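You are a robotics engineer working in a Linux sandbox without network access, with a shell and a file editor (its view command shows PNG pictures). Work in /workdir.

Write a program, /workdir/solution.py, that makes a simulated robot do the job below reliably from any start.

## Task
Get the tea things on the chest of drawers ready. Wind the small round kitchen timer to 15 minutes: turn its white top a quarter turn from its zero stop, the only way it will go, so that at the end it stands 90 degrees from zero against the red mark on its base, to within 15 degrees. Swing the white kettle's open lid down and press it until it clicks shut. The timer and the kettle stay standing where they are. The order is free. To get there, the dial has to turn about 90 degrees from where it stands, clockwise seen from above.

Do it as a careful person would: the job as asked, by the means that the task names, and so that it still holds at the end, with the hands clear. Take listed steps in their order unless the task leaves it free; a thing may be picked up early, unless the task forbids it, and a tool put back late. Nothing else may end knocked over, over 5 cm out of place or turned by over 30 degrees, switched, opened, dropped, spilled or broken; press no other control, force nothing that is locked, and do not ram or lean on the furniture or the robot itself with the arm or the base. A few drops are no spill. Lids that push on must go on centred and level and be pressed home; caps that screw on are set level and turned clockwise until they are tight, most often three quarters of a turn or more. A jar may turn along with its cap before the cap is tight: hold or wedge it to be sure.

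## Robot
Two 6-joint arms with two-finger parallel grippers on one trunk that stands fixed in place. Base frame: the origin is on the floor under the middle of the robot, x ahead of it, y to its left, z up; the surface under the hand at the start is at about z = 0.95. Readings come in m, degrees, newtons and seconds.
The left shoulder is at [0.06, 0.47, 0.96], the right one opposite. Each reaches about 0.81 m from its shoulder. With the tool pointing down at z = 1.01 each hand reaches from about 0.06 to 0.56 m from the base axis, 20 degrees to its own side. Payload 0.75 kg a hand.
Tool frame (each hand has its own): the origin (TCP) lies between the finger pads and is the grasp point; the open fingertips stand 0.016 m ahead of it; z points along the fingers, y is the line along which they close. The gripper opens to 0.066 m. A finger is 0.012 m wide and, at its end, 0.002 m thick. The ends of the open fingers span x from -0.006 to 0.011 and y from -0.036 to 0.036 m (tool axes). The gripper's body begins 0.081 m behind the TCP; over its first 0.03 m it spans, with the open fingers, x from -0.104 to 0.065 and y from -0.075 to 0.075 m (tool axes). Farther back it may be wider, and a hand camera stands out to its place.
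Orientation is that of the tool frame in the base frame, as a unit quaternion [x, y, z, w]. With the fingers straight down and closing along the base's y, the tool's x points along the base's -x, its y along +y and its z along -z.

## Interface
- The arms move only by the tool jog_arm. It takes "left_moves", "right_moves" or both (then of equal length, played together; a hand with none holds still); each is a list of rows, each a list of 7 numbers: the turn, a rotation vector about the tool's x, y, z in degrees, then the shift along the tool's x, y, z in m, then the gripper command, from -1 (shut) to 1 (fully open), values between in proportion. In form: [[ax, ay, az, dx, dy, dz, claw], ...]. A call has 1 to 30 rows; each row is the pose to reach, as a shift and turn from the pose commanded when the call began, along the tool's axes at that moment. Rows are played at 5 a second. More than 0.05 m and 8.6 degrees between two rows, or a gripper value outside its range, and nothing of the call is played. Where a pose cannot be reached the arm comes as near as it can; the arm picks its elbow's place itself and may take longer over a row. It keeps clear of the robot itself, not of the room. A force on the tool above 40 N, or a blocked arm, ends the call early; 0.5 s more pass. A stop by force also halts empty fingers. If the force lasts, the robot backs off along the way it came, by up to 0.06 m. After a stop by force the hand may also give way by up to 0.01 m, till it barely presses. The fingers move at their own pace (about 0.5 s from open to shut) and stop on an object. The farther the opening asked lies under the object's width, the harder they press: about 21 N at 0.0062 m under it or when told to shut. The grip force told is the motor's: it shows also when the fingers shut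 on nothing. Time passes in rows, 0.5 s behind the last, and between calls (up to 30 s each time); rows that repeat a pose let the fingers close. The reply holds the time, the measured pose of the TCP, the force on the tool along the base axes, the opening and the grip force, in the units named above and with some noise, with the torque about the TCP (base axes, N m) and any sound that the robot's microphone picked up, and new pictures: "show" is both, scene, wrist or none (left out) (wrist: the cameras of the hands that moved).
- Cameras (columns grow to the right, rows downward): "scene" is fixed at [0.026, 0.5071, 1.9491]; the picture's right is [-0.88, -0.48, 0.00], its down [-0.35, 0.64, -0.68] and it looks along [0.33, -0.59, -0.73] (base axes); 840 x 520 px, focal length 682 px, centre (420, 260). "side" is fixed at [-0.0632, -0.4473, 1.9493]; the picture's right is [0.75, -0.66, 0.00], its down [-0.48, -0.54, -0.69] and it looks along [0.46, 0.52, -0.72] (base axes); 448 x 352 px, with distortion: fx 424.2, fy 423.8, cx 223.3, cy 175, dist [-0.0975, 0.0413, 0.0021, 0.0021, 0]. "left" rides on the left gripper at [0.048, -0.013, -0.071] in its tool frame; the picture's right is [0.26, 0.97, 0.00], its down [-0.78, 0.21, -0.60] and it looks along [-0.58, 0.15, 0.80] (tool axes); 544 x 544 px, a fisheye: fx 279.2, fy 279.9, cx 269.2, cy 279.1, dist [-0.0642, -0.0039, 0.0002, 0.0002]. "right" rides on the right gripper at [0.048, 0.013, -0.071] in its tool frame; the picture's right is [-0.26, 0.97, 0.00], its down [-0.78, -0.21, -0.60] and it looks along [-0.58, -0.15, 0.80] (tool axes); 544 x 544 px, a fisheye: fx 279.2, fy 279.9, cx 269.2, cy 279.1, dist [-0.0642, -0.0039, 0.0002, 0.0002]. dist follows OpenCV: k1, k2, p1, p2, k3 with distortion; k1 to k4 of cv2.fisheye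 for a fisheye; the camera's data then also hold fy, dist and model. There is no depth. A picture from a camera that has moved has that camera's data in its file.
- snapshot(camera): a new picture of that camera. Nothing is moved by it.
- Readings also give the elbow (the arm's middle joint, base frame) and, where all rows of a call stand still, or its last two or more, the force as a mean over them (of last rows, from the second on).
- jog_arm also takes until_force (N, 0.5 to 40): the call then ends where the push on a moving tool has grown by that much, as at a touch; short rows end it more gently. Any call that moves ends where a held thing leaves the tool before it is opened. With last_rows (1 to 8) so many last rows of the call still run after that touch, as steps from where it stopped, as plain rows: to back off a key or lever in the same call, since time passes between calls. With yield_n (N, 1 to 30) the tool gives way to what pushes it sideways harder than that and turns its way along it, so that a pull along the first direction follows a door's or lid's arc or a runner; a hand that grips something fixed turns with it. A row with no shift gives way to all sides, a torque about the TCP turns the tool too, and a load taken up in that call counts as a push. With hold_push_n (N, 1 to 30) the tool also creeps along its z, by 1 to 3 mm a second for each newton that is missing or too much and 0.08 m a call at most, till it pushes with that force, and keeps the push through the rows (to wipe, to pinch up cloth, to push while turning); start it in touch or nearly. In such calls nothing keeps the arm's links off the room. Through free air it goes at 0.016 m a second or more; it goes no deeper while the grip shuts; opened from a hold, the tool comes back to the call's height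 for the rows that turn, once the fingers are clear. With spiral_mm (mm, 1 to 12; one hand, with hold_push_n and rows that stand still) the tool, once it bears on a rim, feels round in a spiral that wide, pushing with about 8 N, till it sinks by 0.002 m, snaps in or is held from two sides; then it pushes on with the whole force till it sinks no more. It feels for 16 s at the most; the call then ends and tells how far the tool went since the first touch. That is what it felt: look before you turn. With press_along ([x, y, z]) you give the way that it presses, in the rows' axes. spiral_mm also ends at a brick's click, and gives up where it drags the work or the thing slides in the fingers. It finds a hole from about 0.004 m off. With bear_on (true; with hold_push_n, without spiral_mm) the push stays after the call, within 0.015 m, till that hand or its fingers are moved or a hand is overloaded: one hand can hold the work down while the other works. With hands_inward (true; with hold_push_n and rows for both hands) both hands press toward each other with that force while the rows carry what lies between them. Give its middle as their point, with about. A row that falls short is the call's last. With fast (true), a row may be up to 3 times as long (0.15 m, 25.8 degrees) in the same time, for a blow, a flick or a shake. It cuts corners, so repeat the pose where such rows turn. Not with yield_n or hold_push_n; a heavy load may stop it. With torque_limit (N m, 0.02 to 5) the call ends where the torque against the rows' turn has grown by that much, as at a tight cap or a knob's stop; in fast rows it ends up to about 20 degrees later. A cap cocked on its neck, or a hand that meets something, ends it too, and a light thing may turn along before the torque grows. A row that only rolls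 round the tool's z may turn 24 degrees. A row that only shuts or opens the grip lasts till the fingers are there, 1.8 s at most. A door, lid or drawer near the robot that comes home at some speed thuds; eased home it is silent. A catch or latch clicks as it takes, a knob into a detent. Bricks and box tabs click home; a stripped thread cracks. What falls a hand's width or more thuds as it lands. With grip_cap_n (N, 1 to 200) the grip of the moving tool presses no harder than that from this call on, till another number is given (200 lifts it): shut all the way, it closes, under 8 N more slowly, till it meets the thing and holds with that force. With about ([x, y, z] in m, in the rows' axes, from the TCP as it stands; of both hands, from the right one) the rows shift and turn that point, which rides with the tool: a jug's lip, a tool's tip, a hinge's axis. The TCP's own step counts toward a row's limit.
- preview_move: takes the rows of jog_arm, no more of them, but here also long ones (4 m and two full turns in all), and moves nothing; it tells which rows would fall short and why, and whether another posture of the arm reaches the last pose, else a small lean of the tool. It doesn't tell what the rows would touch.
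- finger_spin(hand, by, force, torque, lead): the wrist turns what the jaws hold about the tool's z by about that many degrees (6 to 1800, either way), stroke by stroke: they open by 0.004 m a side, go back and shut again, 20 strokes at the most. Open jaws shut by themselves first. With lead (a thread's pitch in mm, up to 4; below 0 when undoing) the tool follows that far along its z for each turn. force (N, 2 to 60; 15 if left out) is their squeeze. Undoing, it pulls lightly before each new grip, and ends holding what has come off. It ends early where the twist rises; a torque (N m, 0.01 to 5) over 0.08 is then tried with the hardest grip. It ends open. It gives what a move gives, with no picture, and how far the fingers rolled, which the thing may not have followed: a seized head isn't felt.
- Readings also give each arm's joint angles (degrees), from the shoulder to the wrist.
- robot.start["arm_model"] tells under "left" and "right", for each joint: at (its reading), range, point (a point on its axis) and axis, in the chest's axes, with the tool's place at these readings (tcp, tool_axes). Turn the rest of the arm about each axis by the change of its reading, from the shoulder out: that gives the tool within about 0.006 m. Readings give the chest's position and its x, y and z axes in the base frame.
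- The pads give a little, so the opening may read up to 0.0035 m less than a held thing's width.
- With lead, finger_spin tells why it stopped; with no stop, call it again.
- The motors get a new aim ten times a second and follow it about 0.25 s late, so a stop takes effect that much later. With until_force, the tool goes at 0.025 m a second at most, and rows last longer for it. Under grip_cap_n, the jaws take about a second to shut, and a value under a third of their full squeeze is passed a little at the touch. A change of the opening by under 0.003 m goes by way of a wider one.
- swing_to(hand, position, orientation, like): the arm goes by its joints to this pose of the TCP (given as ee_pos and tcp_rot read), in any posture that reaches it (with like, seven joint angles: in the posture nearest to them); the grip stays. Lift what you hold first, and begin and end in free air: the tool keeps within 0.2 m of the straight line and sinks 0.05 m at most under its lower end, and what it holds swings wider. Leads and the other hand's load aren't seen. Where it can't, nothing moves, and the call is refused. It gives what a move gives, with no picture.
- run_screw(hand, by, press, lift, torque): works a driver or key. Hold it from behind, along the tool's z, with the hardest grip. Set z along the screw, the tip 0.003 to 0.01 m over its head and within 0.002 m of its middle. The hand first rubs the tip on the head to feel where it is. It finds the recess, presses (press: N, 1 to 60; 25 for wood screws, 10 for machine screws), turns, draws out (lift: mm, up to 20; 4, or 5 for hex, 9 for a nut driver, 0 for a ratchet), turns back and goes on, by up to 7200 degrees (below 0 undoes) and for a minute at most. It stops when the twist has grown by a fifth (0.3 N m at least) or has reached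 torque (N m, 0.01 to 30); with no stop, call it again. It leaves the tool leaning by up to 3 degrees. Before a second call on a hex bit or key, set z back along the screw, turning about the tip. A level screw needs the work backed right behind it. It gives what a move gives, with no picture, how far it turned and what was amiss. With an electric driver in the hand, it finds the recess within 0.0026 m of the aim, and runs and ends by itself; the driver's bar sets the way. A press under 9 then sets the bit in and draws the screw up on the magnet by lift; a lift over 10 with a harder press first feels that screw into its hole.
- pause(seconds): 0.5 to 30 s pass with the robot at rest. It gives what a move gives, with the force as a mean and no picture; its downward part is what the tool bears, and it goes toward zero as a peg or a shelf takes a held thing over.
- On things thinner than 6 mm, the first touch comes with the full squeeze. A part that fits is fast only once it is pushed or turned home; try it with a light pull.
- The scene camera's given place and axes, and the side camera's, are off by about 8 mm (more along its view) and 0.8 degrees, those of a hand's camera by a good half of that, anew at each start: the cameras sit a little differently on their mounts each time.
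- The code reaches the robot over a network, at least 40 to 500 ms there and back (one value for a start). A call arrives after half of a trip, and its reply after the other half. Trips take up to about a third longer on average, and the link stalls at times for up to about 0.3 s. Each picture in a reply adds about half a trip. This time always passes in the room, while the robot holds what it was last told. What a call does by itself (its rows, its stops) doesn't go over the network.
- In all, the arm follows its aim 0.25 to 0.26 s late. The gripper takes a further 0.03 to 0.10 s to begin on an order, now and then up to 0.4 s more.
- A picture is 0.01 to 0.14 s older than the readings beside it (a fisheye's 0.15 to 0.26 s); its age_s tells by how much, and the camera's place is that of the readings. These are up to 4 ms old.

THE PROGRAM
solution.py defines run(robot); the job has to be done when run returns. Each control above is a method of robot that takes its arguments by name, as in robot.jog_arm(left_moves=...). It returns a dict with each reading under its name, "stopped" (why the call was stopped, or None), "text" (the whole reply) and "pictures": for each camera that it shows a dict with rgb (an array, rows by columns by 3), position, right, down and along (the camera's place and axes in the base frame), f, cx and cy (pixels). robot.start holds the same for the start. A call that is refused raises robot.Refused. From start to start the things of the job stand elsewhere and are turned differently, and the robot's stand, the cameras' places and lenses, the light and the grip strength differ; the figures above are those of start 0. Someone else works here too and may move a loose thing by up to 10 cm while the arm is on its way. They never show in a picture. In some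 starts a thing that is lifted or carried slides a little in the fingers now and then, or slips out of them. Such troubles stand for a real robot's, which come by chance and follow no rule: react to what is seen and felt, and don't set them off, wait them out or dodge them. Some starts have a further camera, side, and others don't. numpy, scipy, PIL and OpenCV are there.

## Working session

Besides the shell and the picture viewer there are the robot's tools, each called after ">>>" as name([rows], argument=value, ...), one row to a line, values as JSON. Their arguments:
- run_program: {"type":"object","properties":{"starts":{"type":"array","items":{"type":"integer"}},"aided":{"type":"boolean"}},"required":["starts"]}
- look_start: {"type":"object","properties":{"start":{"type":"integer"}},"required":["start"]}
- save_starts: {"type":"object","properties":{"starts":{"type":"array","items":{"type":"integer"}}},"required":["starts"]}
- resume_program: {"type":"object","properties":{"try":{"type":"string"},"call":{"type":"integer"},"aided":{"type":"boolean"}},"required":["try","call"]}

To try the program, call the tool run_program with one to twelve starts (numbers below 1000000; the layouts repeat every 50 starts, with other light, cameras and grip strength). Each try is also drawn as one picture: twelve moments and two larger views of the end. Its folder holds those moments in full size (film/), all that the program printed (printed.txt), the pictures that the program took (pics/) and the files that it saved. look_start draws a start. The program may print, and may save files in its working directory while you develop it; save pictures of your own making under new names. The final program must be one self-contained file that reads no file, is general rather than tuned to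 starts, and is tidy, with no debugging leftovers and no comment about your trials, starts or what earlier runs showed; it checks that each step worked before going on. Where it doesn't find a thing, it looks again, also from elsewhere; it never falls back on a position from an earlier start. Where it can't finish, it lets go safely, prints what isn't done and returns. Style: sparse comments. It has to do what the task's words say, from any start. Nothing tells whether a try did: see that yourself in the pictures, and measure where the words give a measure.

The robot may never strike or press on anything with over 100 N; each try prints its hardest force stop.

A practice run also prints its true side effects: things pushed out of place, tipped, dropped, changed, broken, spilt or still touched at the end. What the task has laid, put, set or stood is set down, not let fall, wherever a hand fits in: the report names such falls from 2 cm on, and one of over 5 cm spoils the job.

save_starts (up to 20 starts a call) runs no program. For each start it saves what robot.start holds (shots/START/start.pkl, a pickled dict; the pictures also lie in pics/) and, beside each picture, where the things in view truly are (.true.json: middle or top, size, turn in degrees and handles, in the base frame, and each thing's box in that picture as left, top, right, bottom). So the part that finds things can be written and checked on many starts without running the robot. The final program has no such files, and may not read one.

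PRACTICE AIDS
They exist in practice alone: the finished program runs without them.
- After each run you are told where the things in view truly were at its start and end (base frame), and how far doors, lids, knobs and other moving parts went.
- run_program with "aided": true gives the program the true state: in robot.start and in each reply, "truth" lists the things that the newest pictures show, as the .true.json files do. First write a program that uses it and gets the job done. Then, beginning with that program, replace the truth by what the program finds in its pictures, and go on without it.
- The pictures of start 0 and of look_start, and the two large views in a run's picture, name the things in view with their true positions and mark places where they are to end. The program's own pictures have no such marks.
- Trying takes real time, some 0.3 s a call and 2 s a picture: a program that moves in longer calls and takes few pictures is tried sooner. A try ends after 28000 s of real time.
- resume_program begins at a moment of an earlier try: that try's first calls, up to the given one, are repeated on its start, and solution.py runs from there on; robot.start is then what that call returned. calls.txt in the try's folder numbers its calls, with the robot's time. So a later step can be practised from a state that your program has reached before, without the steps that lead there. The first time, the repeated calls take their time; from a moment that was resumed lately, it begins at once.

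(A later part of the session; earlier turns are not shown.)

>>> run_program(starts=[15,19,20,21,23,24,53,64])

```text
start 15: the program ran to its end; ended at 127 s after 74 calls; force stops 0; side effects: none; picture: runs/015_start15/film.png
truly, at the start (base frame, m): dial middle [0.414, 0.173, 0.998], turned to 0.0 degrees (shut 0.0, open 355.0); kettle lid middle [0.551, -0.063, 1.206], turned to 81.8 degrees (shut 0.0, open 82.0); sponge middle [0.355, -0.32, 0.966]; wood cleaner bottle trigger middle [0.565, -0.423, 1.175], turned to -0.0 degrees (shut 0.0, open 20.0); wood cleaner bottle middle [0.565, -0.46, 1.085], turned -90.0 degrees; kitchen timer middle [0.414, 0.173, 0.967], turned 67.0 degrees
truly, at the end (base frame, m): dial middle [0.414, 0.173, 0.998], turned to 91.1 degrees (shut 0.0, open 355.0); kettle lid middle [0.551, -0.013, 1.149], turned to -0.0 degrees (shut 0.0, open 82.0); sponge middle [0.355, -0.32, 0.966]; wood cleaner bottle trigger middle [0.565, -0.423, 1.175], turned to -0.0 degrees (shut 0.0, open 20.0); wood cleaner bottle middle [0.565, -0.46, 1.085], turned -90.0 degrees; kitchen timer middle [0.414, 0.173, 0.967], turned 66.0 degrees
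truly, parts that move: dial turns from 0 (shut) to 355 (open) degrees: 0 at the start, 0 to 93.1 on the way, 91.1 at the end; kettle lid turns from 0 (shut) to 82 (open) degrees: 81.8 at the start, -0 to 81.8 on the way, -0 at the end; wood cleaner bottle trigger turns from 0 (shut) to 20 (open) degrees: -0 at the start, -0 to -0 on the way, -0 at the end; kettle switch turns from 0 (shut) to 14 (open) degrees: 0 at the start, 0 to 0 on the way, 0 at the end; top chest drawer slides from 0 (shut) to 343 (open) mm: 0 at the start, 0 to 0 on the way, 0 at the end
Done: shutting the kettle's lid.
Done: winding the timer.

start 19: the program ran to its end; ended at 103 s after 65 calls; force stops 0; side effects: none; picture: runs/015_start19/film.png
truly, at the start (base frame, m): dial middle [0.464, 0.161, 0.998], turned to 0.0 degrees (shut 0.0, open 355.0); kettle lid middle [0.551, -0.063, 1.206], turned to 81.8 degrees (shut 0.0, open 82.0); sponge middle [0.355, -0.349, 0.966]; wood cleaner bottle trigger middle [0.565, -0.423, 1.175], turned to -0.0 degrees (shut 0.0, open 20.0); wood cleaner bottle middle [0.565, -0.46, 1.085], turned -90.0 degrees; kitchen timer middle [0.464, 0.161, 0.967], turned 149.0 degrees
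truly, at the end (base frame, m): dial middle [0.463, 0.161, 0.998], turned to 90.7 degrees (shut 0.0, open 355.0); kettle lid middle [0.551, -0.013, 1.149], turned to -0.0 degrees (shut 0.0, open 82.0); sponge middle [0.355, -0.349, 0.966]; wood cleaner bottle trigger middle [0.565, -0.423, 1.175], turned to -0.0 degrees (shut 0.0, open 20.0); wood cleaner bottle middle [0.565, -0.46, 1.085], turned -90.0 degrees; kitchen timer middle [0.463, 0.161, 0.967], turned 147.0 degrees
truly, parts that move: dial turns from 0 (shut) to 355 (open) degrees: 0 at the start, 0 to 92.2 on the way, 90.7 at the end; kettle lid turns from 0 (shut) to 82 (open) degrees: 81.8 at the start, -0 to 81.8 on the way, -0 at the end; wood cleaner bottle trigger turns from 0 (shut) to 20 (open) degrees: -0 at the start, -0 to -0 on the way, -0 at the end; kettle switch turns from 0 (shut) to 14 (open) degrees: 0 at the start, 0 to 0 on the way, 0 at the end; top chest drawer slides from 0 (shut) to 343 (open) mm: 0 at the start, 0 to 0 on the way, 0 at the end
Done: shutting the kettle's lid.
Done: winding the timer.

start 20: the program ran to its end; ended at 98 s after 62 calls; force stops 0; side effects: none; picture: runs/015_start20/film.png
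truly, at the start (base frame, m): dial middle [0.303, 0.136, 0.998], turned to 0.0 degrees (shut 0.0, open 355.0); kettle lid middle [0.551, -0.063, 1.206], turned to 81.8 degrees (shut 0.0, open 82.0); sponge middle [0.355, -0.34, 0.966]; wood cleaner bottle trigger middle [0.565, -0.423, 1.175], turned to -0.0 degrees (shut 0.0, open 20.0); wood cleaner bottle middle [0.565, -0.46, 1.085], turned -90.0 degrees; kitchen timer middle [0.303, 0.136, 0.967], turned -122.0 degrees
truly, at the end (base frame, m): dial middle [0.302, 0.139, 0.998], turned to 91.5 degrees (shut 0.0, open 355.0); kettle lid middle [0.551, -0.013, 1.149], turned to -0.0 degrees (shut 0.0, open 82.0); sponge middle [0.355, -0.34, 0.966]; wood cleaner bottle trigger middle [0.565, -0.423, 1.175], turned to -0.0 degrees (shut 0.0, open 20.0); wood cleaner bottle middle [0.565, -0.46, 1.085], turned -90.0 degrees; kitchen timer middle [0.302, 0.139, 0.967], turned -124.0 degrees
truly, parts that move: dial turns from 0 (shut) to 355 (open) degrees: 0 at the start, 0 to 94 on the way, 91.5 at the end; kettle lid turns from 0 (shut) to 82 (open) degrees: 81.8 at the start, -0 to 81.8 on the way, -0 at the end; wood cleaner bottle trigger turns from 0 (shut) to 20 (open) degrees: -0 at the start, -0 to -0 on the way, -0 at the end; kettle switch turns from 0 (shut) to 14 (open) degrees: 0 at the start, 0 to 0 on the way, 0 at the end; top chest drawer slides from 0 (shut) to 343 (open) mm: 0 at the start, 0 to 0 on the way, 0 at the end
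Done: shutting the kettle's lid.
Done: winding the timer.

start 21: the program ran to its end; ended at 99 s after 60 calls; force stops 0; side effects: none; picture: runs/015_start21/film.png
truly, at the start (base frame, m): dial middle [0.335, 0.116, 0.998], turned to 0.0 degrees (shut 0.0, open 355.0); kettle lid middle [0.551, -0.063, 1.206], turned to 81.8 degrees (shut 0.0, open 82.0); sponge middle [0.301, -0.45, 0.966]; wood cleaner bottle trigger middle [0.565, -0.423, 1.175], turned to -0.0 degrees (shut 0.0, open 20.0); wood cleaner bottle middle [0.565, -0.46, 1.085], turned -90.0 degrees; kitchen timer middle [0.335, 0.116, 0.967], turned -29.0 degrees
truly, at the end (base frame, m): dial middle [0.335, 0.116, 0.998], turned to 90.9 degrees (shut 0.0, open 355.0); kettle lid middle [0.551, -0.013, 1.149], turned to -0.0 degrees (shut 0.0, open 82.0); sponge middle [0.301, -0.45, 0.966]; wood cleaner bottle trigger middle [0.565, -0.423, 1.175], turned to -0.0 degrees (shut 0.0, open 20.0); wood cleaner bottle middle [0.565, -0.46, 1.085], turned -90.0 degrees; kitchen timer middle [0.335, 0.116, 0.967], turned -29.0 degrees
truly, parts that move: dial turns from 0 (shut) to 355 (open) degrees: 0 at the start, 0 to 92.9 on the way, 90.9 at the end; kettle lid turns from 0 (shut) to 82 (open) degrees: 81.8 at the start, -0 to 81.8 on the way, -0 at the end; wood cleaner bottle trigger turns from 0 (shut) to 20 (open) degrees: -0 at the start, -0 to -0 on the way, -0 at the end; kettle switch turns from 0 (shut) to 14 (open) degrees: 0 at the start, 0 to 0 on the way, 0 at the end; top chest drawer slides from 0 (shut) to 343 (open) mm: 0 at the start, 0 to 0 on the way, 0 at the end
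Done: shutting the kettle's lid.
Done: winding the timer.

start 23: the program ran to its end; ended at 87 s after 57 calls; force stops 0; side effects: none; picture: runs/015_start23/film.png
truly, at the start (base frame, m): dial middle [0.319, 0.004, 0.998], turned to 0.0 degrees (shut 0.0, open 355.0); kettle lid middle [0.551, -0.063, 1.206], turned to 81.8 degrees (shut 0.0, open 82.0); sponge middle [0.292, -0.45, 0.966]; wood cleaner bottle trigger middle [0.565, -0.423, 1.175], turned to -0.0 degrees (shut 0.0, open 20.0); wood cleaner bottle middle [0.565, -0.46, 1.085], turned -90.0 degrees
truly, at the end (base frame, m): dial middle [0.319, 0.004, 0.998], turned to 90.4 degrees (shut 0.0, open 355.0); kettle lid middle [0.551, -0.013, 1.149], turned to -0.0 degrees (shut 0.0, open 82.0); sponge middle [0.292, -0.45, 0.966]; wood cleaner bottle trigger middle [0.565, -0.423, 1.175], turned to -0.0 degrees (shut 0.0, open 20.0); wood cleaner bottle middle [0.565, -0.46, 1.085], turned -90.0 degrees
truly, parts that move: dial turns from 0 (shut) to 355 (open) degrees: 0 at the start, 0 to 92 on the way, 90.4 at the end; kettle lid turns from 0 (shut) to 82 (open) degrees: 81.8 at the start, -0 to 81.8 on the way, -0 at the end; wood cleaner bottle trigger turns from 0 (shut) to 20 (open) degrees: -0 at the start, -0 to -0 on the way, -0 at the end; kettle switch turns from 0 (shut) to 14 (open) degrees: 0 at the start, 0 to 0 on the way, 0 at the end; top chest drawer slides from 0 (shut) to 343 (open) mm: 0 at the start, 0 to 0 on the way, 0 at the end; second chest drawer slides from 0 (shut) to 343 (open) mm: 0 at the start, 0 to 0 on the way, 0 at the end
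Done: shutting the kettle's lid.
Done: winding the timer.

start 24: the program ran to its end; ended at 90 s after 57 calls; force stops 0; side effects: none; picture: runs/015_start24/film.png
truly, at the start (base frame, m): dial middle [0.304, -0.041, 0.998], turned to 0.0 degrees (shut 0.0, open 355.0); kettle lid middle [0.551, -0.063, 1.206], turned to 81.8 degrees (shut 0.0, open 82.0); sponge middle [0.355, -0.336, 0.966]; wood cleaner bottle trigger middle [0.565, -0.423, 1.175], turned to -0.0 degrees (shut 0.0, open 20.0); wood cleaner bottle middle [0.565, -0.46, 1.085], turned -90.0 degrees
truly, at the end (base frame, m): dial middle [0.303, -0.042, 0.998], turned to 87.7 degrees (shut 0.0, open 355.0); kettle lid middle [0.551, -0.013, 1.149], turned to -0.0 degrees (shut 0.0, open 82.0); sponge middle [0.355, -0.336, 0.966]; wood cleaner bottle trigger middle [0.565, -0.423, 1.175], turned to -0.0 degrees (shut 0.0, open 20.0); wood cleaner bottle middle [0.565, -0.46, 1.085], turned -90.0 degrees
truly, parts that move: dial turns from 0 (shut) to 355 (open) degrees: 0 at the start, 0 to 89.5 on the way, 87.7 at the end; kettle lid turns from 0 (shut) to 82 (open) degrees: 81.8 at the start, -0 to 81.8 on the way, -0 at the end; wood cleaner bottle trigger turns from 0 (shut) to 20 (open) degrees: -0 at the start, -0 to -0 on the way, -0 at the end; kettle switch turns from 0 (shut) to 14 (open) degrees: 0 at the start, 0 to 0 on the way, 0 at the end; top chest drawer slides from 0 (shut) to 343 (open) mm: 0 at the start, 0 to 0 on the way, 0 at the end; second chest drawer slides from 0 (shut) to 343 (open) mm: 0 at the start, 0 to 0 on the way, 0 at the end
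Done: shutting the kettle's lid.
Done: winding the timer.

start 53: the program ran to its end; ended at 100 s after 57 calls; force stops 0; side effects: none; picture: runs/015_start53/film.png
truly, at the start (base frame, m): dial middle [0.397, -0.148, 0.998], turned to 0.0 degrees (shut 0.0, open 355.0); kettle lid middle [0.551, -0.063, 1.206], turned to 81.8 degrees (shut 0.0, open 82.0); sponge middle [0.407, -0.45, 0.966]; wood cleaner bottle trigger middle [0.565, -0.423, 1.175], turned to -0.0 degrees (shut 0.0, open 20.0); wood cleaner bottle middle [0.565, -0.46, 1.085], turned -90.0 degrees; kitchen timer middle [0.397, -0.148, 0.967], turned -108.0 degrees
truly, at the end (base frame, m): dial middle [0.397, -0.148, 0.998], turned to 92.4 degrees (shut 0.0, open 355.0); kettle lid middle [0.551, -0.013, 1.149], turned to -0.0 degrees (shut 0.0, open 82.0); sponge middle [0.407, -0.45, 0.966]; wood cleaner bottle trigger middle [0.565, -0.423, 1.175], turned to -0.0 degrees (shut 0.0, open 20.0); wood cleaner bottle middle [0.565, -0.46, 1.085], turned -90.0 degrees; kitchen timer middle [0.397, -0.148, 0.967], turned -108.0 degrees
truly, parts that move: dial turns from 0 (shut) to 355 (open) degrees: 0 at the start, 0 to 94.2 on the way, 92.4 at the end; kettle lid turns from 0 (shut) to 82 (open) degrees: 81.8 at the start, -0 to 81.8 on the way, -0 at the end; wood cleaner bottle trigger turns from 0 (shut) to 20 (open) degrees: -0 at the start, -0 to -0 on the way, -0 at the end; kettle switch turns from 0 (shut) to 14 (open) degrees: 0 at the start, 0 to 0 on the way, 0 at the end; top chest drawer slides from 0 (shut) to 343 (open) mm: 0 at the start, 0 to 0 on the way, 0 at the end; second chest drawer slides from 0 (shut) to 343 (open) mm: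 0 at the start, 0 to 0 on the way, 0 at the end
Done: shutting the kettle's lid.
Done: winding the timer.

start 64: the program ran to its end; ended at 91 s after 59 calls; force stops 0; side effects: none; picture: runs/015_start64/film.png
truly, at the start (base frame, m): dial middle [0.414, 0.125, 0.998], turned to 0.0 degrees (shut 0.0, open 355.0); kettle lid middle [0.551, -0.063, 1.206], turned to 81.8 degrees (shut 0.0, open 82.0); sponge middle [0.355, -0.328, 0.966]; wood cleaner bottle trigger middle [0.565, -0.423, 1.175], turned to -0.0 degrees (shut 0.0, open 20.0); wood cleaner bottle middle [0.565, -0.46, 1.085], turned -90.0 degrees; kitchen timer middle [0.414, 0.125, 0.967], turned -104.0 degrees
truly, at the end (base frame, m): dial middle [0.415, 0.125, 0.998], turned to 89.6 degrees (shut 0.0, open 355.0); kettle lid middle [0.551, -0.013, 1.149], turned to -0.0 degrees (shut 0.0, open 82.0); sponge middle [0.355, -0.328, 0.966]; wood cleaner bottle trigger middle [0.565, -0.423, 1.175], turned to -0.0 degrees (shut 0.0, open 20.0); wood cleaner bottle middle [0.565, -0.46, 1.085], turned -90.0 degrees; kitchen timer middle [0.415, 0.125, 0.967], turned -104.0 degrees
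truly, parts that move: dial turns from 0 (shut) to 355 (open) degrees: 0 at the start, 0 to 91.4 on the way, 89.6 at the end; kettle lid turns from 0 (shut) to 82 (open) degrees: 81.8 at the start, -0 to 81.8 on the way, -0 at the end; wood cleaner bottle trigger turns from 0 (shut) to 20 (open) degrees: -0 at the start, -0 to -0 on the way, -0 at the end; kettle switch turns from 0 (shut) to 14 (open) degrees: 0 at the start, 0 to 0 on the way, 0 at the end; top chest drawer slides from 0 (shut) to 343 (open) mm: 0 at the start, 0 to 0 on the way, 0 at the end
Done: shutting the kettle's lid.
Done: winding the timer.
```

View /workdir/runs/015_start15/film.png

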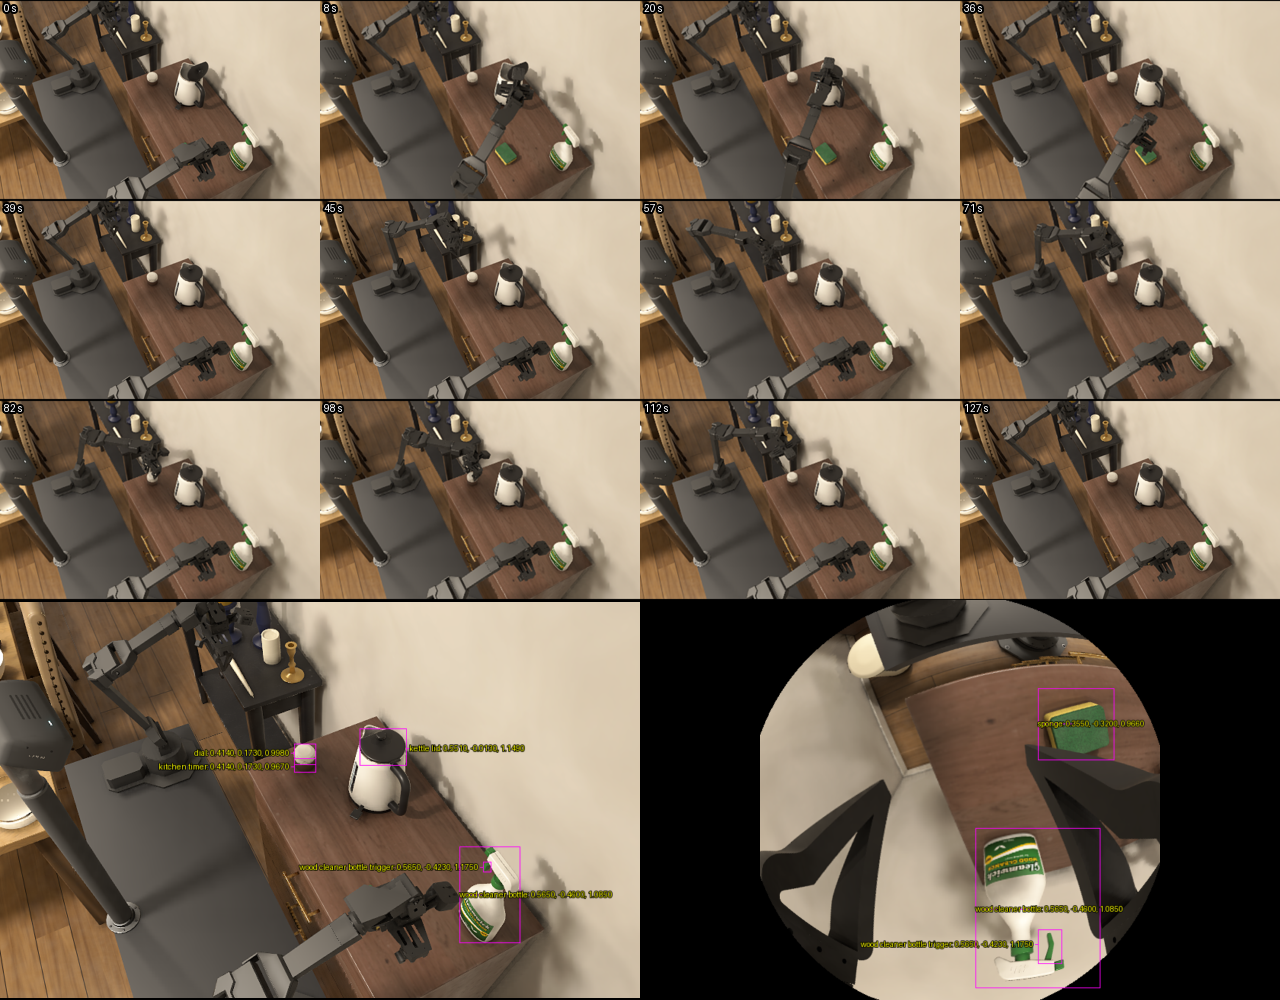

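```bash
cd /workdir; cp dev/main.py dev/main_v2.py; cat dev/main.py dev/wrap.py > solution.py
```

```text
(no output)
```

>>> run_program(starts=[125,126,127,128,130,133,134,136,137,139,60,156], aided=true)

```text
start 125: the program ran to its end; ended at 92 s after 58 calls; force stops 0; side effects: none; picture: runs/016_start125/film.png
truly, at the start (base frame, m): dial middle [0.3, 0.127, 0.998], turned to 0.0 degrees (shut 0.0, open 355.0); kettle lid middle [0.551, -0.113, 1.206], turned to 81.8 degrees (shut 0.0, open 82.0); sponge middle [0.355, -0.317, 0.966]; wood cleaner bottle trigger middle [0.565, -0.473, 1.175], turned to -0.0 degrees (shut 0.0, open 20.0); wood cleaner bottle middle [0.565, -0.51, 1.085], turned -90.0 degrees; kitchen timer middle [0.3, 0.127, 0.967], turned -178.0 degrees; kettle switch middle [0.453, -0.115, 0.972], turned to 0.0 degrees (shut 0.0, open 14.0)
truly, at the end (base frame, m): dial middle [0.3, 0.128, 0.998], turned to 91.6 degrees (shut 0.0, open 355.0); kettle lid middle [0.551, -0.063, 1.149], turned to -0.0 degrees (shut 0.0, open 82.0); sponge middle [0.355, -0.317, 0.966]; wood cleaner bottle trigger middle [0.565, -0.473, 1.175], turned to -0.0 degrees (shut 0.0, open 20.0); wood cleaner bottle middle [0.565, -0.51, 1.085], turned -90.0 degrees; kitchen timer middle [0.3, 0.128, 0.967], turned -178.0 degrees; kettle switch middle [0.453, -0.115, 0.972], turned to 0.0 degrees (shut 0.0, open 14.0)
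truly, parts that move: dial turns from 0 (shut) to 355 (open) degrees: 0 at the start, 0 to 93 on the way, 91.6 at the end; kettle lid turns from 0 (shut) to 82 (open) degrees: 81.8 at the start, -0 to 81.8 on the way, -0 at the end; wood cleaner bottle trigger turns from 0 (shut) to 20 (open) degrees: -0 at the start, -0 to -0 on the way, -0 at the end; kettle switch turns from 0 (shut) to 14 (open) degrees: 0 at the start, 0 to 0 on the way, 0 at the end; top chest drawer slides from 0 (shut) to 343 (open) mm: 0 at the start, 0 to 0 on the way, 0 at the end
Done: shutting the kettle's lid.
  read_dial 0.0 mark 91 true [[0.0], [-178.0]] pics 10 t 54.5
  turn_dial left head -9 lean 0.0 stroke 93
  read_dial 93.0 mark 90 true [[92.1], [-178.0]] pics 14 t 86.9
Done: winding the timer.

start 126: the program ran to its end; ended at 116 s after 67 calls; force stops 0; side effects: none; picture: runs/016_start126/film.png
truly, at the start (base frame, m): dial middle [0.321, 0.115, 0.998], turned to 0.0 degrees (shut 0.0, open 355.0); kettle lid middle [0.551, -0.113, 1.206], turned to 81.8 degrees (shut 0.0, open 82.0); sponge middle [0.355, -0.431, 0.966]; wood cleaner bottle trigger middle [0.565, -0.473, 1.175], turned to -0.0 degrees (shut 0.0, open 20.0); wood cleaner bottle middle [0.565, -0.51, 1.085], turned -90.0 degrees; kitchen timer middle [0.321, 0.115, 0.967], turned 133.0 degrees; kettle switch middle [0.453, -0.115, 0.972], turned to 0.0 degrees (shut 0.0, open 14.0)
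truly, at the end (base frame, m): dial middle [0.321, 0.115, 0.998], turned to 91.8 degrees (shut 0.0, open 355.0); kettle lid middle [0.551, -0.063, 1.149], turned to -0.0 degrees (shut 0.0, open 82.0); sponge middle [0.355, -0.431, 0.966]; wood cleaner bottle trigger middle [0.565, -0.473, 1.175], turned to -0.0 degrees (shut 0.0, open 20.0); wood cleaner bottle middle [0.565, -0.51, 1.085], turned -90.0 degrees; kitchen timer middle [0.321, 0.115, 0.967], turned 132.0 degrees; kettle switch middle [0.453, -0.115, 0.972], turned to 0.0 degrees (shut 0.0, open 14.0); top chest drawer middle [0.413, -0.2, 0.81], slid to 0.0 (shut 0.0, open 0.343)
truly, parts that move: dial turns from 0 (shut) to 355 (open) degrees: 0 at the start, 0 to 93.4 on the way, 91.8 at the end; kettle lid turns from 0 (shut) to 82 (open) degrees: 81.8 at the start, -0 to 81.8 on the way, -0 at the end; wood cleaner bottle trigger turns from 0 (shut) to 20 (open) degrees: -0 at the start, -0 to -0 on the way, -0 at the end; kettle switch turns from 0 (shut) to 14 (open) degrees: 0 at the start, 0 to 0 on the way, 0 at the end; top chest drawer slides from 0 (shut) to 343 (open) mm: 0 at the start, 0 to 0 on the way, 0 at the end
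Done: shutting the kettle's lid.
  read_dial -1.0 mark 42 true [[0.0], [133.0]] pics 12 t 65.3
  turn_dial left head -7 lean 0.0 stroke 94
  read_dial 92.0 mark 41 true [[92.4], [132.0]] pics 16 t 109.4
Done: winding the timer.

start 127: the program ran to its end; ended at 118 s after 67 calls; force stops 0; side effects: none; picture: runs/016_start127/film.png
truly, at the start (base frame, m): dial middle [0.397, -0.201, 0.998], turned to 0.0 degrees (shut 0.0, open 355.0); kettle lid middle [0.551, -0.113, 1.206], turned to 81.8 degrees (shut 0.0, open 82.0); sponge middle [0.413, -0.5, 0.966]; wood cleaner bottle trigger middle [0.565, -0.473, 1.175], turned to -0.0 degrees (shut 0.0, open 20.0); wood cleaner bottle middle [0.565, -0.51, 1.085], turned -90.0 degrees; kitchen timer middle [0.397, -0.201, 0.967], turned 18.0 degrees; kettle switch middle [0.453, -0.115, 0.972], turned to 0.0 degrees (shut 0.0, open 14.0)
truly, at the end (base frame, m): dial middle [0.397, -0.201, 0.998], turned to 88.3 degrees (shut 0.0, open 355.0); kettle lid middle [0.551, -0.063, 1.149], turned to -0.0 degrees (shut 0.0, open 82.0); sponge middle [0.413, -0.5, 0.966]; wood cleaner bottle trigger middle [0.565, -0.473, 1.175], turned to -0.0 degrees (shut 0.0, open 20.0); wood cleaner bottle middle [0.565, -0.51, 1.085], turned -90.0 degrees; kitchen timer middle [0.397, -0.201, 0.967], turned 16.0 degrees; kettle switch middle [0.453, -0.115, 0.972], turned to 0.0 degrees (shut 0.0, open 14.0)
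truly, parts that move: dial turns from 0 (shut) to 355 (open) degrees: 0 at the start, 0 to 90.3 on the way, 88.3 at the end; kettle lid turns from 0 (shut) to 82 (open) degrees: 81.8 at the start, -0 to 81.8 on the way, -0 at the end; wood cleaner bottle trigger turns from 0 (shut) to 20 (open) degrees: -0 at the start, -0 to -0 on the way, -0 at the end; kettle switch turns from 0 (shut) to 14 (open) degrees: 0 at the start, 0 to 0 on the way, 0 at the end; top chest drawer slides from 0 (shut) to 343 (open) mm: 0 at the start, 0 to 0 on the way, 0 at the end; second chest drawer slides from 0 (shut) to 343 (open) mm: 0 at the start, 0 to 0 on the way, 0 at the end
Done: shutting the kettle's lid.
  read_dial 1.0 mark -70 true [[0.0], [18.0]] pics 13 t 75.9
  turn_dial right head 127 lean 0.0 stroke 92
  read_dial 89.0 mark -72 true [[88.9], [16.0]] pics 17 t 112.1
Done: winding the timer.

start 128: the program ran to its end; ended at 106 s after 61 calls; force stops 0; side effects: none; picture: runs/016_start128/film.png
truly, at the start (base frame, m): dial middle [0.34, 0.134, 0.998], turned to 0.0 degrees (shut 0.0, open 355.0); kettle lid middle [0.551, -0.063, 1.206], turned to 81.8 degrees (shut 0.0, open 82.0); sponge middle [0.355, -0.327, 0.966]; wood cleaner bottle trigger middle [0.565, -0.423, 1.175], turned to -0.0 degrees (shut 0.0, open 20.0); wood cleaner bottle middle [0.565, -0.46, 1.085], turned -90.0 degrees; kitchen timer middle [0.34, 0.134, 0.967], turned 175.0 degrees
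truly, at the end (base frame, m): dial middle [0.34, 0.135, 0.998], turned to 90.8 degrees (shut 0.0, open 355.0); kettle lid middle [0.551, -0.013, 1.149], turned to -0.0 degrees (shut 0.0, open 82.0); sponge middle [0.355, -0.327, 0.966]; wood cleaner bottle trigger middle [0.565, -0.423, 1.175], turned to -0.0 degrees (shut 0.0, open 20.0); wood cleaner bottle middle [0.565, -0.46, 1.085], turned -90.0 degrees; kitchen timer middle [0.34, 0.135, 0.967], turned 175.0 degrees
truly, parts that move: dial turns from 0 (shut) to 355 (open) degrees: 0 at the start, 0 to 92.5 on the way, 90.8 at the end; kettle lid turns from 0 (shut) to 82 (open) degrees: 81.8 at the start, -0 to 81.8 on the way, -0 at the end; wood cleaner bottle trigger turns from 0 (shut) to 20 (open) degrees: -0 at the start, -0 to -0 on the way, -0 at the end; kettle switch turns from 0 (shut) to 14 (open) degrees: 0 at the start, 0 to 0 on the way, 0 at the end; top chest drawer slides from 0 (shut) to 343 (open) mm: 0 at the start, 0 to 0 on the way, 0 at the end
Done: shutting the kettle's lid.
  read_dial 0.0 mark 84 true [[0.0], [175.0]] pics 10 t 58.9
  turn_dial left head -4 lean 0.0 stroke 93
  read_dial 91.0 mark 83 true [[91.4], [175.0]] pics 14 t 99.8
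Done: winding the timer.

start 130: the program ran to its end; ended at 103 s after 64 calls; force stops 0; side effects: none; picture: runs/016_start130/film.png
truly, at the start (base frame, m): dial middle [0.39, 0.104, 0.998], turned to 0.0 degrees (shut 0.0, open 355.0); kettle lid middle [0.551, -0.063, 1.206], turned to 81.8 degrees (shut 0.0, open 82.0); sponge middle [0.355, -0.303, 0.966]; wood cleaner bottle trigger middle [0.565, -0.423, 1.175], turned to -0.0 degrees (shut 0.0, open 20.0); wood cleaner bottle middle [0.565, -0.46, 1.085], turned -90.0 degrees; kitchen timer middle [0.39, 0.104, 0.967], turned -116.0 degrees
truly, at the end (base frame, m): dial middle [0.389, 0.104, 0.998], turned to 91.5 degrees (shut 0.0, open 355.0); kettle lid middle [0.551, -0.013, 1.149], turned to -0.0 degrees (shut 0.0, open 82.0); sponge middle [0.355, -0.303, 0.966]; wood cleaner bottle trigger middle [0.565, -0.423, 1.175], turned to -0.0 degrees (shut 0.0, open 20.0); wood cleaner bottle middle [0.565, -0.46, 1.085], turned -90.0 degrees; kitchen timer middle [0.389, 0.104, 0.967], turned -116.0 degrees
truly, parts that move: dial turns from 0 (shut) to 355 (open) degrees: 0 at the start, 0 to 93.4 on the way, 91.5 at the end; kettle lid turns from 0 (shut) to 82 (open) degrees: 81.8 at the start, -0 to 81.8 on the way, -0 at the end; wood cleaner bottle trigger turns from 0 (shut) to 20 (open) degrees: -0 at the start, -0 to -0 on the way, -0 at the end; kettle switch turns from 0 (shut) to 14 (open) degrees: 0 at the start, 0 to 0 on the way, 0 at the end; top chest drawer slides from 0 (shut) to 343 (open) mm: 0 at the start, 0 to 0 on the way, 0 at the end
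Done: shutting the kettle's lid.
  read_dial -1.0 mark 153 true [[0.0], [-116.0]] pics 11 t 54.7
  turn_dial left head -62 lean 0.0 stroke 94
  read_dial 92.0 mark 152 true [[92.1], [-116.0]] pics 15 t 96.9
Done: winding the timer.

start 133: the program ran to its end; ended at 88 s after 58 calls; force stops 0; side effects: none; picture: runs/016_start133/film.png
truly, at the start (base frame, m): dial middle [0.289, 0.111, 0.998], turned to 0.0 degrees (shut 0.0, open 355.0); kettle lid middle [0.551, -0.063, 1.206], turned to 81.8 degrees (shut 0.0, open 82.0); sponge middle [0.324, -0.45, 0.966]; wood cleaner bottle trigger middle [0.565, -0.423, 1.175], turned to -0.0 degrees (shut 0.0, open 20.0); wood cleaner bottle middle [0.565, -0.46, 1.085], turned -90.0 degrees; kitchen timer middle [0.289, 0.111, 0.967], turned -137.0 degrees
truly, at the end (base frame, m): dial middle [0.288, 0.113, 0.998], turned to 88.2 degrees (shut 0.0, open 355.0); kettle lid middle [0.551, -0.013, 1.149], turned to -0.0 degrees (shut 0.0, open 82.0); sponge middle [0.324, -0.45, 0.966]; wood cleaner bottle trigger middle [0.565, -0.423, 1.175], turned to -0.0 degrees (shut 0.0, open 20.0); wood cleaner bottle middle [0.565, -0.46, 1.085], turned -90.0 degrees; kitchen timer middle [0.288, 0.113, 0.967], turned -140.0 degrees
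truly, parts that move: dial turns from 0 (shut) to 355 (open) degrees: 0 at the start, 0 to 90.6 on the way, 88.2 at the end; kettle lid turns from 0 (shut) to 82 (open) degrees: 81.8 at the start, -0 to 81.8 on the way, -0 at the end; wood cleaner bottle trigger turns from 0 (shut) to 20 (open) degrees: -0 at the start, -0 to -0 on the way, -0 at the end; kettle switch turns from 0 (shut) to 14 (open) degrees: 0 at the start, 0 to 0 on the way, 0 at the end; top chest drawer slides from 0 (shut) to 343 (open) mm: 0 at the start, 0 to 0 on the way, 0 at the end
Done: shutting the kettle's lid.
  read_dial 0.0 mark 134 true [[0.0], [-137.0]] pics 11 t 51.6
  turn_dial left head -10 lean 0.0 stroke 93
  read_dial 89.0 mark 131 true [[88.7], [-140.0]] pics 15 t 82.9
Done: winding the timer.

start 134: the program ran to its end; ended at 108 s after 67 calls; force stops 0; side effects: none; picture: runs/016_start134/film.png
truly, at the start (base frame, m): dial middle [0.284, -0.121, 0.998], turned to 0.0 degrees (shut 0.0, open 355.0); kettle lid middle [0.551, -0.063, 1.206], turned to 81.8 degrees (shut 0.0, open 82.0); sponge middle [0.39, -0.45, 0.966]; wood cleaner bottle trigger middle [0.565, -0.423, 1.175], turned to -0.0 degrees (shut 0.0, open 20.0); wood cleaner bottle middle [0.565, -0.46, 1.085], turned -90.0 degrees; kitchen timer middle [0.284, -0.121, 0.967], turned 177.0 degrees
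truly, at the end (base frame, m): dial middle [0.284, -0.122, 0.998], turned to 90.4 degrees (shut 0.0, open 355.0); kettle lid middle [0.551, -0.013, 1.149], turned to -0.0 degrees (shut 0.0, open 82.0); sponge middle [0.39, -0.45, 0.966]; wood cleaner bottle trigger middle [0.565, -0.423, 1.175], turned to -0.0 degrees (shut 0.0, open 20.0); wood cleaner bottle middle [0.565, -0.46, 1.085], turned -90.0 degrees; kitchen timer middle [0.284, -0.122, 0.967], turned 176.0 degrees
truly, parts that move: dial turns from 0 (shut) to 355 (open) degrees: 0 at the start, 0 to 92.1 on the way, 90.4 at the end; kettle lid turns from 0 (shut) to 82 (open) degrees: 81.8 at the start, -0 to 81.8 on the way, -0 at the end; wood cleaner bottle trigger turns from 0 (shut) to 20 (open) degrees: -0 at the start, -0 to -0 on the way, -0 at the end; kettle switch turns from 0 (shut) to 14 (open) degrees: 0 at the start, 0 to 0 on the way, 0 at the end; top chest drawer slides from 0 (shut) to 343 (open) mm: 0 at the start, 0 to 0 on the way, 0 at the end; second chest drawer slides from 0 (shut) to 343 (open) mm: 0 at the start, 0 to 0 on the way, 0 at the end
Done: shutting the kettle's lid.
  read_dial 0.0 mark 86 true [[0.0], [177.0]] pics 11 t 58.4
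  turn_dial right head 103 lean 0.0 stroke 93
  read_dial 92.0 mark 86 true [[91.2], [176.0]] pics 15 t 100.1
Done: winding the timer.

start 136: the program ran to its end; ended at 114 s after 64 calls; force stops 0; side effects: none; picture: runs/016_start136/film.png
truly, at the start (base frame, m): dial middle [0.31, 0.176, 0.998], turned to 0.0 degrees (shut 0.0, open 355.0); kettle lid middle [0.551, -0.013, 1.206], turned to 81.8 degrees (shut 0.0, open 82.0); wood cleaner bottle trigger middle [0.565, -0.373, 1.175], turned to -0.0 degrees (shut 0.0, open 20.0); wood cleaner bottle middle [0.565, -0.41, 1.085], turned -90.0 degrees; sponge middle [0.355, -0.214, 0.966]; kitchen timer middle [0.31, 0.176, 0.967], turned 41.0 degrees
truly, at the end (base frame, m): dial middle [0.31, 0.176, 0.998], turned to 91.3 degrees (shut 0.0, open 355.0); kettle lid middle [0.551, 0.037, 1.149], turned to -0.0 degrees (shut 0.0, open 82.0); wood cleaner bottle trigger middle [0.565, -0.373, 1.175], turned to -0.0 degrees (shut 0.0, open 20.0); wood cleaner bottle middle [0.565, -0.41, 1.085], turned -90.0 degrees; sponge middle [0.355, -0.214, 0.966]; kitchen timer middle [0.31, 0.176, 0.967], turned 41.0 degrees
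truly, parts that move: dial turns from 0 (shut) to 355 (open) degrees: 0 at the start, 0 to 93.7 on the way, 91.3 at the end; kettle lid turns from 0 (shut) to 82 (open) degrees: 81.8 at the start, -0 to 81.8 on the way, -0 at the end; wood cleaner bottle trigger turns from 0 (shut) to 20 (open) degrees: -0 at the start, -0 to -0 on the way, -0 at the end; kettle switch turns from 0 (shut) to 14 (open) degrees: 0 at the start, 0 to 0 on the way, 0 at the end; top chest drawer slides from 0 (shut) to 343 (open) mm: 0 at the start, 0 to 0 on the way, 0 at the end
Done: shutting the kettle's lid.
  read_dial -1.0 mark -49 true [[0.0], [41.0]] pics 12 t 64.9
  turn_dial left head -2 lean 0.0 stroke 94
  read_dial 93.0 mark -48 true [[92.2], [41.0]] pics 16 t 104.5
Done: winding the timer.

start 137: the program ran to its end; ended at 102 s after 60 calls; force stops 0; side effects: none; picture: runs/016_start137/film.png
truly, at the start (base frame, m): dial middle [0.334, 0.215, 0.998], turned to 0.0 degrees (shut 0.0, open 355.0); kettle lid middle [0.551, -0.013, 1.206], turned to 81.8 degrees (shut 0.0, open 82.0); wood cleaner bottle trigger middle [0.565, -0.373, 1.175], turned to -0.0 degrees (shut 0.0, open 20.0); wood cleaner bottle middle [0.565, -0.41, 1.085], turned -90.0 degrees; sponge middle [0.355, -0.249, 0.966]; kitchen timer middle [0.334, 0.215, 0.967], turned -32.0 degrees
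truly, at the end (base frame, m): dial middle [0.334, 0.215, 0.998], turned to 91.0 degrees (shut 0.0, open 355.0); kettle lid middle [0.551, 0.037, 1.149], turned to -0.0 degrees (shut 0.0, open 82.0); wood cleaner bottle trigger middle [0.565, -0.373, 1.175], turned to -0.0 degrees (shut 0.0, open 20.0); wood cleaner bottle middle [0.565, -0.41, 1.085], turned -90.0 degrees; sponge middle [0.355, -0.249, 0.966]; kitchen timer middle [0.334, 0.215, 0.967], turned -32.0 degrees
truly, parts that move: dial turns from 0 (shut) to 355 (open) degrees: 0 at the start, 0 to 92.9 on the way, 91 at the end; kettle lid turns from 0 (shut) to 82 (open) degrees: 81.8 at the start, -0 to 81.8 on the way, -0 at the end; wood cleaner bottle trigger turns from 0 (shut) to 20 (open) degrees: -0 at the start, -0 to -0 on the way, -0 at the end; kettle switch turns from 0 (shut) to 14 (open) degrees: 0 at the start, 0 to 0 on the way, 0 at the end; top chest drawer slides from 0 (shut) to 343 (open) mm: 0 at the start, 0 to 0 on the way, 0 at the end
Done: shutting the kettle's lid.
  read_dial 0.0 mark -121 true [[0.0], [-32.0]] pics 11 t 60.4
  turn_dial left head 5 lean 0.0 stroke 93
  read_dial 91.0 mark -121 true [[91.7], [-32.0]] pics 15 t 95.0
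Done: winding the timer.

start 139: the program ran to its end; ended at 115 s after 58 calls; force stops 0; side effects: none; picture: runs/016_start139/film.png
truly, at the start (base frame, m): dial middle [0.343, -0.043, 0.998], turned to 0.0 degrees (shut 0.0, open 355.0); kettle lid middle [0.551, -0.113, 1.206], turned to 81.8 degrees (shut 0.0, open 82.0); sponge middle [0.32, -0.5, 0.966]; wood cleaner bottle trigger middle [0.565, -0.473, 1.175], turned to -0.0 degrees (shut 0.0, open 20.0); wood cleaner bottle middle [0.565, -0.51, 1.085], turned -90.0 degrees; kettle switch middle [0.453, -0.115, 0.972], turned to 0.0 degrees (shut 0.0, open 14.0)
truly, at the end (base frame, m): dial middle [0.344, -0.043, 0.998], turned to 90.2 degrees (shut 0.0, open 355.0); kettle lid middle [0.551, -0.063, 1.149], turned to -0.0 degrees (shut 0.0, open 82.0); sponge middle [0.32, -0.5, 0.966]; wood cleaner bottle trigger middle [0.565, -0.473, 1.175], turned to -0.0 degrees (shut 0.0, open 20.0); wood cleaner bottle middle [0.565, -0.51, 1.085], turned -90.0 degrees; kettle switch middle [0.453, -0.115, 0.972], turned to 0.0 degrees (shut 0.0, open 14.0)
truly, parts that move: dial turns from 0 (shut) to 355 (open) degrees: 0 at the start, 0 to 92 on the way, 90.2 at the end; kettle lid turns from 0 (shut) to 82 (open) degrees: 81.8 at the start, -0 to 81.8 on the way, -0 at the end; wood cleaner bottle trigger turns from 0 (shut) to 20 (open) degrees: -0 at the start, -0 to -0 on the way, -0 at the end; kettle switch turns from 0 (shut) to 14 (open) degrees: 0 at the start, 0 to 0 on the way, 0 at the end; top chest drawer slides from 0 (shut) to 343 (open) mm: 0 at the start, 0 to 0 on the way, 0 at the end; second chest drawer slides from 0 (shut) to 343 (open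) mm: 0 at the start, 0 to 0 on the way, 0 at the end
Done: shutting the kettle's lid.
  read_dial 0.0 mark -143 true [[0.0], [-53.0]] pics 10 t 64.8
  turn_dial right head 103 lean 5.0 stroke 93
  read_dial 90.0 mark -145 true [[90.9], [-54.0]] pics 14 t 107.5
Done: winding the timer.

start 60: the program ran to its end; ended at 138 s after 88 calls; force stops 0; side effects: none; picture: runs/016_start60/film.png
truly, at the start (base frame, m): dial middle [0.397, -0.017, 0.998], turned to 0.0 degrees (shut 0.0, open 355.0); kettle lid middle [0.551, -0.113, 1.206], turned to 81.8 degrees (shut 0.0, open 82.0); sponge middle [0.355, -0.398, 0.966]; wood cleaner bottle trigger middle [0.565, -0.473, 1.175], turned to -0.0 degrees (shut 0.0, open 20.0); wood cleaner bottle middle [0.565, -0.51, 1.085], turned -90.0 degrees; kettle switch middle [0.453, -0.115, 0.972], turned to 0.0 degrees (shut 0.0, open 14.0)
truly, at the end (base frame, m): dial middle [0.394, -0.014, 0.998], turned to 92.6 degrees (shut 0.0, open 355.0); kettle lid middle [0.551, -0.063, 1.149], turned to -0.0 degrees (shut 0.0, open 82.0); sponge middle [0.355, -0.398, 0.966]; wood cleaner bottle trigger middle [0.565, -0.473, 1.175], turned to -0.0 degrees (shut 0.0, open 20.0); wood cleaner bottle middle [0.565, -0.51, 1.085], turned -90.0 degrees; kettle switch middle [0.453, -0.115, 0.972], turned to 0.0 degrees (shut 0.0, open 14.0)
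truly, parts that move: dial turns from 0 (shut) to 355 (open) degrees: 0 at the start, 0 to 94.4 on the way, 92.6 at the end; kettle lid turns from 0 (shut) to 82 (open) degrees: 81.8 at the start, -0 to 81.8 on the way, -0 at the end; wood cleaner bottle trigger turns from 0 (shut) to 20 (open) degrees: -0 at the start, -0 to -0 on the way, -0 at the end; kettle switch turns from 0 (shut) to 14 (open) degrees: 0 at the start, 0 to 0 on the way, 0 at the end; top chest drawer slides from 0 (shut) to 343 (open) mm: 0 at the start, 0 to 0 on the way, 0 at the end; second chest drawer slides from 0 (shut) to 343 (open) mm: 0 at the start, 0 to 0 on the way, 0 at the end
Done: shutting the kettle's lid.
  read_dial 0.0 mark -134 true [[0.0], [-44.0]] pics 13 t 66.0
  turn_dial left head -32 lean 25.0 stroke 46
  read_dial 47.0 mark -133 true [[45.6], [-44.0]] pics 17 t 98.2
  turn_dial left head -32 lean 25.0 stroke 46
  read_dial 94.0 mark -130 true [[93.3], [-40.0]] pics 21 t 130.9
Done: winding the timer.

start 156: the program ran to its end; ended at 105 s after 68 calls; force stops 0; side effects: none; picture: runs/016_start156/film.png
truly, at the start (base frame, m): dial middle [0.412, -0.083, 0.998], turned to 0.0 degrees (shut 0.0, open 355.0); kettle lid middle [0.551, -0.013, 1.206], turned to 81.8 degrees (shut 0.0, open 82.0); sponge middle [0.394, -0.4, 0.966]; wood cleaner bottle trigger middle [0.565, -0.373, 1.175], turned to -0.0 degrees (shut 0.0, open 20.0); wood cleaner bottle middle [0.565, -0.41, 1.085], turned -90.0 degrees; kitchen timer middle [0.412, -0.083, 0.967], turned 79.0 degrees
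truly, at the end (base frame, m): dial middle [0.41, -0.085, 0.998], turned to 90.2 degrees (shut 0.0, open 355.0); kettle lid middle [0.551, 0.037, 1.149], turned to -0.0 degrees (shut 0.0, open 82.0); sponge middle [0.394, -0.4, 0.966]; wood cleaner bottle trigger middle [0.565, -0.373, 1.175], turned to -0.0 degrees (shut 0.0, open 20.0); wood cleaner bottle middle [0.565, -0.41, 1.085], turned -90.0 degrees; kitchen timer middle [0.41, -0.085, 0.967], turned 77.0 degrees
truly, parts that move: dial turns from 0 (shut) to 355 (open) degrees: 0 at the start, 0 to 92.4 on the way, 90.2 at the end; kettle lid turns from 0 (shut) to 82 (open) degrees: 81.8 at the start, -0 to 81.8 on the way, -0 at the end; wood cleaner bottle trigger turns from 0 (shut) to 20 (open) degrees: -0 at the start, -0 to -0 on the way, -0 at the end; kettle switch turns from 0 (shut) to 14 (open) degrees: 0 at the start, 0 to 0 on the way, 0 at the end; top chest drawer slides from 0 (shut) to 343 (open) mm: 0 at the start, 0 to 0 on the way, 0 at the end; second chest drawer slides from 0 (shut) to 343 (open) mm: 0 at the start, 0 to 0 on the way, 0 at the end
Done: shutting the kettle's lid.
  read_dial 0.0 mark -10 true [[0.0], [79.0]] pics 11 t 57.2
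  turn_dial right head 94 lean 17.5 stroke 93
  read_dial 91.0 mark -12 true [[90.9], [77.0]] pics 15 t 98.1
Done: winding the timer.
```

```bash
cd /workdir/dev; cp main.py ../solution.py; python a1.py '016*'; sed -i 's/^    print(\[x\[:2\]+x\[-1:\].*/&\n    print(sorted([(round((x[5]-x[6])*(1 if x[4] else -1),2),)+x[:5] for x in R])[:14])/' m3.py; python m3.py '01[246]*'
```

```text
016_start125 Fmax 30 | seen [-0.1 -0.1 -4.6] w 0.0606 19.9 sink [0.  0.2] Fz [3, 21, 19] | qd 1.0 ql [0.82, 0.79] mt [0.95, 0.90] slack 3.7
016_start126 Fmax 27 | seen [-0.8  0.  -5.9] w 0.0607 30.0 sink [0.4 0.5] Fz [0, 15, 18] | qd 0.94 ql [0.76, 0.76] mt [0.92, 0.96] slack 1.3
016_start127 Fmax 27 | seen [-0.   0.8 -3.3] w 0.0608 32.6 sink [0.2 0. ] Fz [3, 22, 14] | qd 0.91 ql [0.76, 0.85] mt [0.87] slack 3.9
016_start128 Fmax 27 | seen [ 1.3  0.1 -3.9] w 0.0611 33.4 sink [0.2 0.1] Fz [0, 23, 24] | qd 0.97 ql [0.82, 0.82] mt [0.85, 0.92] slack 2.0
016_start130 Fmax 31 | seen [-0.1 -0.2 -2.7] w 0.0609 32.8 sink [0.1 0.1] Fz [5, 25, 14] | qd 0.92 ql [0.97, 0.85] mt [0.85, 0.95] slack 2.3
016_start133 Fmax 22 | seen [ 1.7  0.3 -3.6] w 0.0608 33.1 sink [0.1 0.1] Fz [2, 15, 17] | qd 0.98 ql [0.97, 0.91] mt [0.95, 0.86] slack 2.6
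016_start134 Fmax 26 | seen [ 0.4 -0.1 -6.1] w 0.0611 33.3 sink [0.1 0.1] Fz [3, 20, 20] | qd 0.91 ql [0.94, 0.88] mt [0.90] slack 1.3
016_start136 Fmax 28 | seen [ 0.  -0.1 -4.6] w 0.0605 27.8 sink [0.  0.1] Fz [2, 17, 13] | qd 0.97 ql [0.94, 0.85] mt [0.94, 0.95] slack 1.7
016_start137 Fmax 24 | seen [ 0.2 -0.3 -3.9] w 0.0609 32.9 sink [0.1 0. ] Fz [1, 12, 13] | qd 0.97 ql [0.91, 0.88] mt [0.93, 0.95] slack 3.3
016_start139 Fmax 27 | seen [-0.2 -0.2 -4.3] w 0.0608 29.1 sink [-0.1  0.2] Fz [0, 15, 8] | qd 0.84 ql [0.97, 0.85] mt [0.93] slack 0.6
016_start156 Fmax 23 | seen [-1.3  0.9 -6.7] w 0.0611 24.2 sink [0.  0.5] Fz [0, 8, 7] | qd 0.91 ql [0.94, 0.85] mt [0.95] slack 3.1
016_start60 Fmax 28 | seen [-0.7 -0.6 -4.1] w 0.0606 31.0 sink [ 0.  -0.6] Fz [-1, 13, 11] | seen [ 0.8  0.3 -4.5] w 0.0611 31.2 sink [ 0.  -0.2] Fz [5, 13, 10] | qd 0.78 ql [0.97, 0.88] mt [0.90, 0.90] slack 1.7
scene parked True open True 35 open sc 0.77 1.0 shut sc 0.59 0.92 err 0.04 0 dial 0.031 0
scene parked True open False 62 open sc 0.49 0.74 shut sc 0.74 0.97 err 0.034 0 dial 0.031 0
scene parked False open False 39 open sc 0.34 0.75 shut sc 0.49 0.97 err 0.034 9 dial 0.031 15
side parked True open False 2 open sc 0.54 0.74 shut sc 0.94 0.95 err 0.027 0 dial 0.021 0
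side parked False open False 10 open sc 0.38 0.75 shut sc 0.54 0.94 err 0.016 2 dial 0.016 1
[]
[(np.float32(0.06), '014_start63', 5, 'scene', False, False), (np.float32(0.07), '012_start2', 0, 'scene', True, True), (np.float32(0.08), '012_start16', 0, 'scene', True, True), (np.float32(0.08), '014_start54', 0, 'scene', True, True), (np.float32(0.08), '016_start127', 5, 'scene', False, False), (np.float32(0.08), '016_start136', 0, 'scene', True, True), (np.float32(0.09), '012_start16', 5, 'scene', False, False), (np.float32(0.09), '012_start38', 0, 'scene', True, True), (np.float32(0.1), '012_start16', 4, 'scene', True, False), (np.float32(0.1), '012_start16', 15, 'scene', False, False), (np.float32(0.1), '016_start126', 0, 'scene', True, True), (np.float32(0.1), '016_start60', 0, 'scene', True, True), (np.float32(0.11), '014_start63', 3, 'scene', True, False), (np.float32(0.11), '014_start63', 4, 'scene', True, False)]
```

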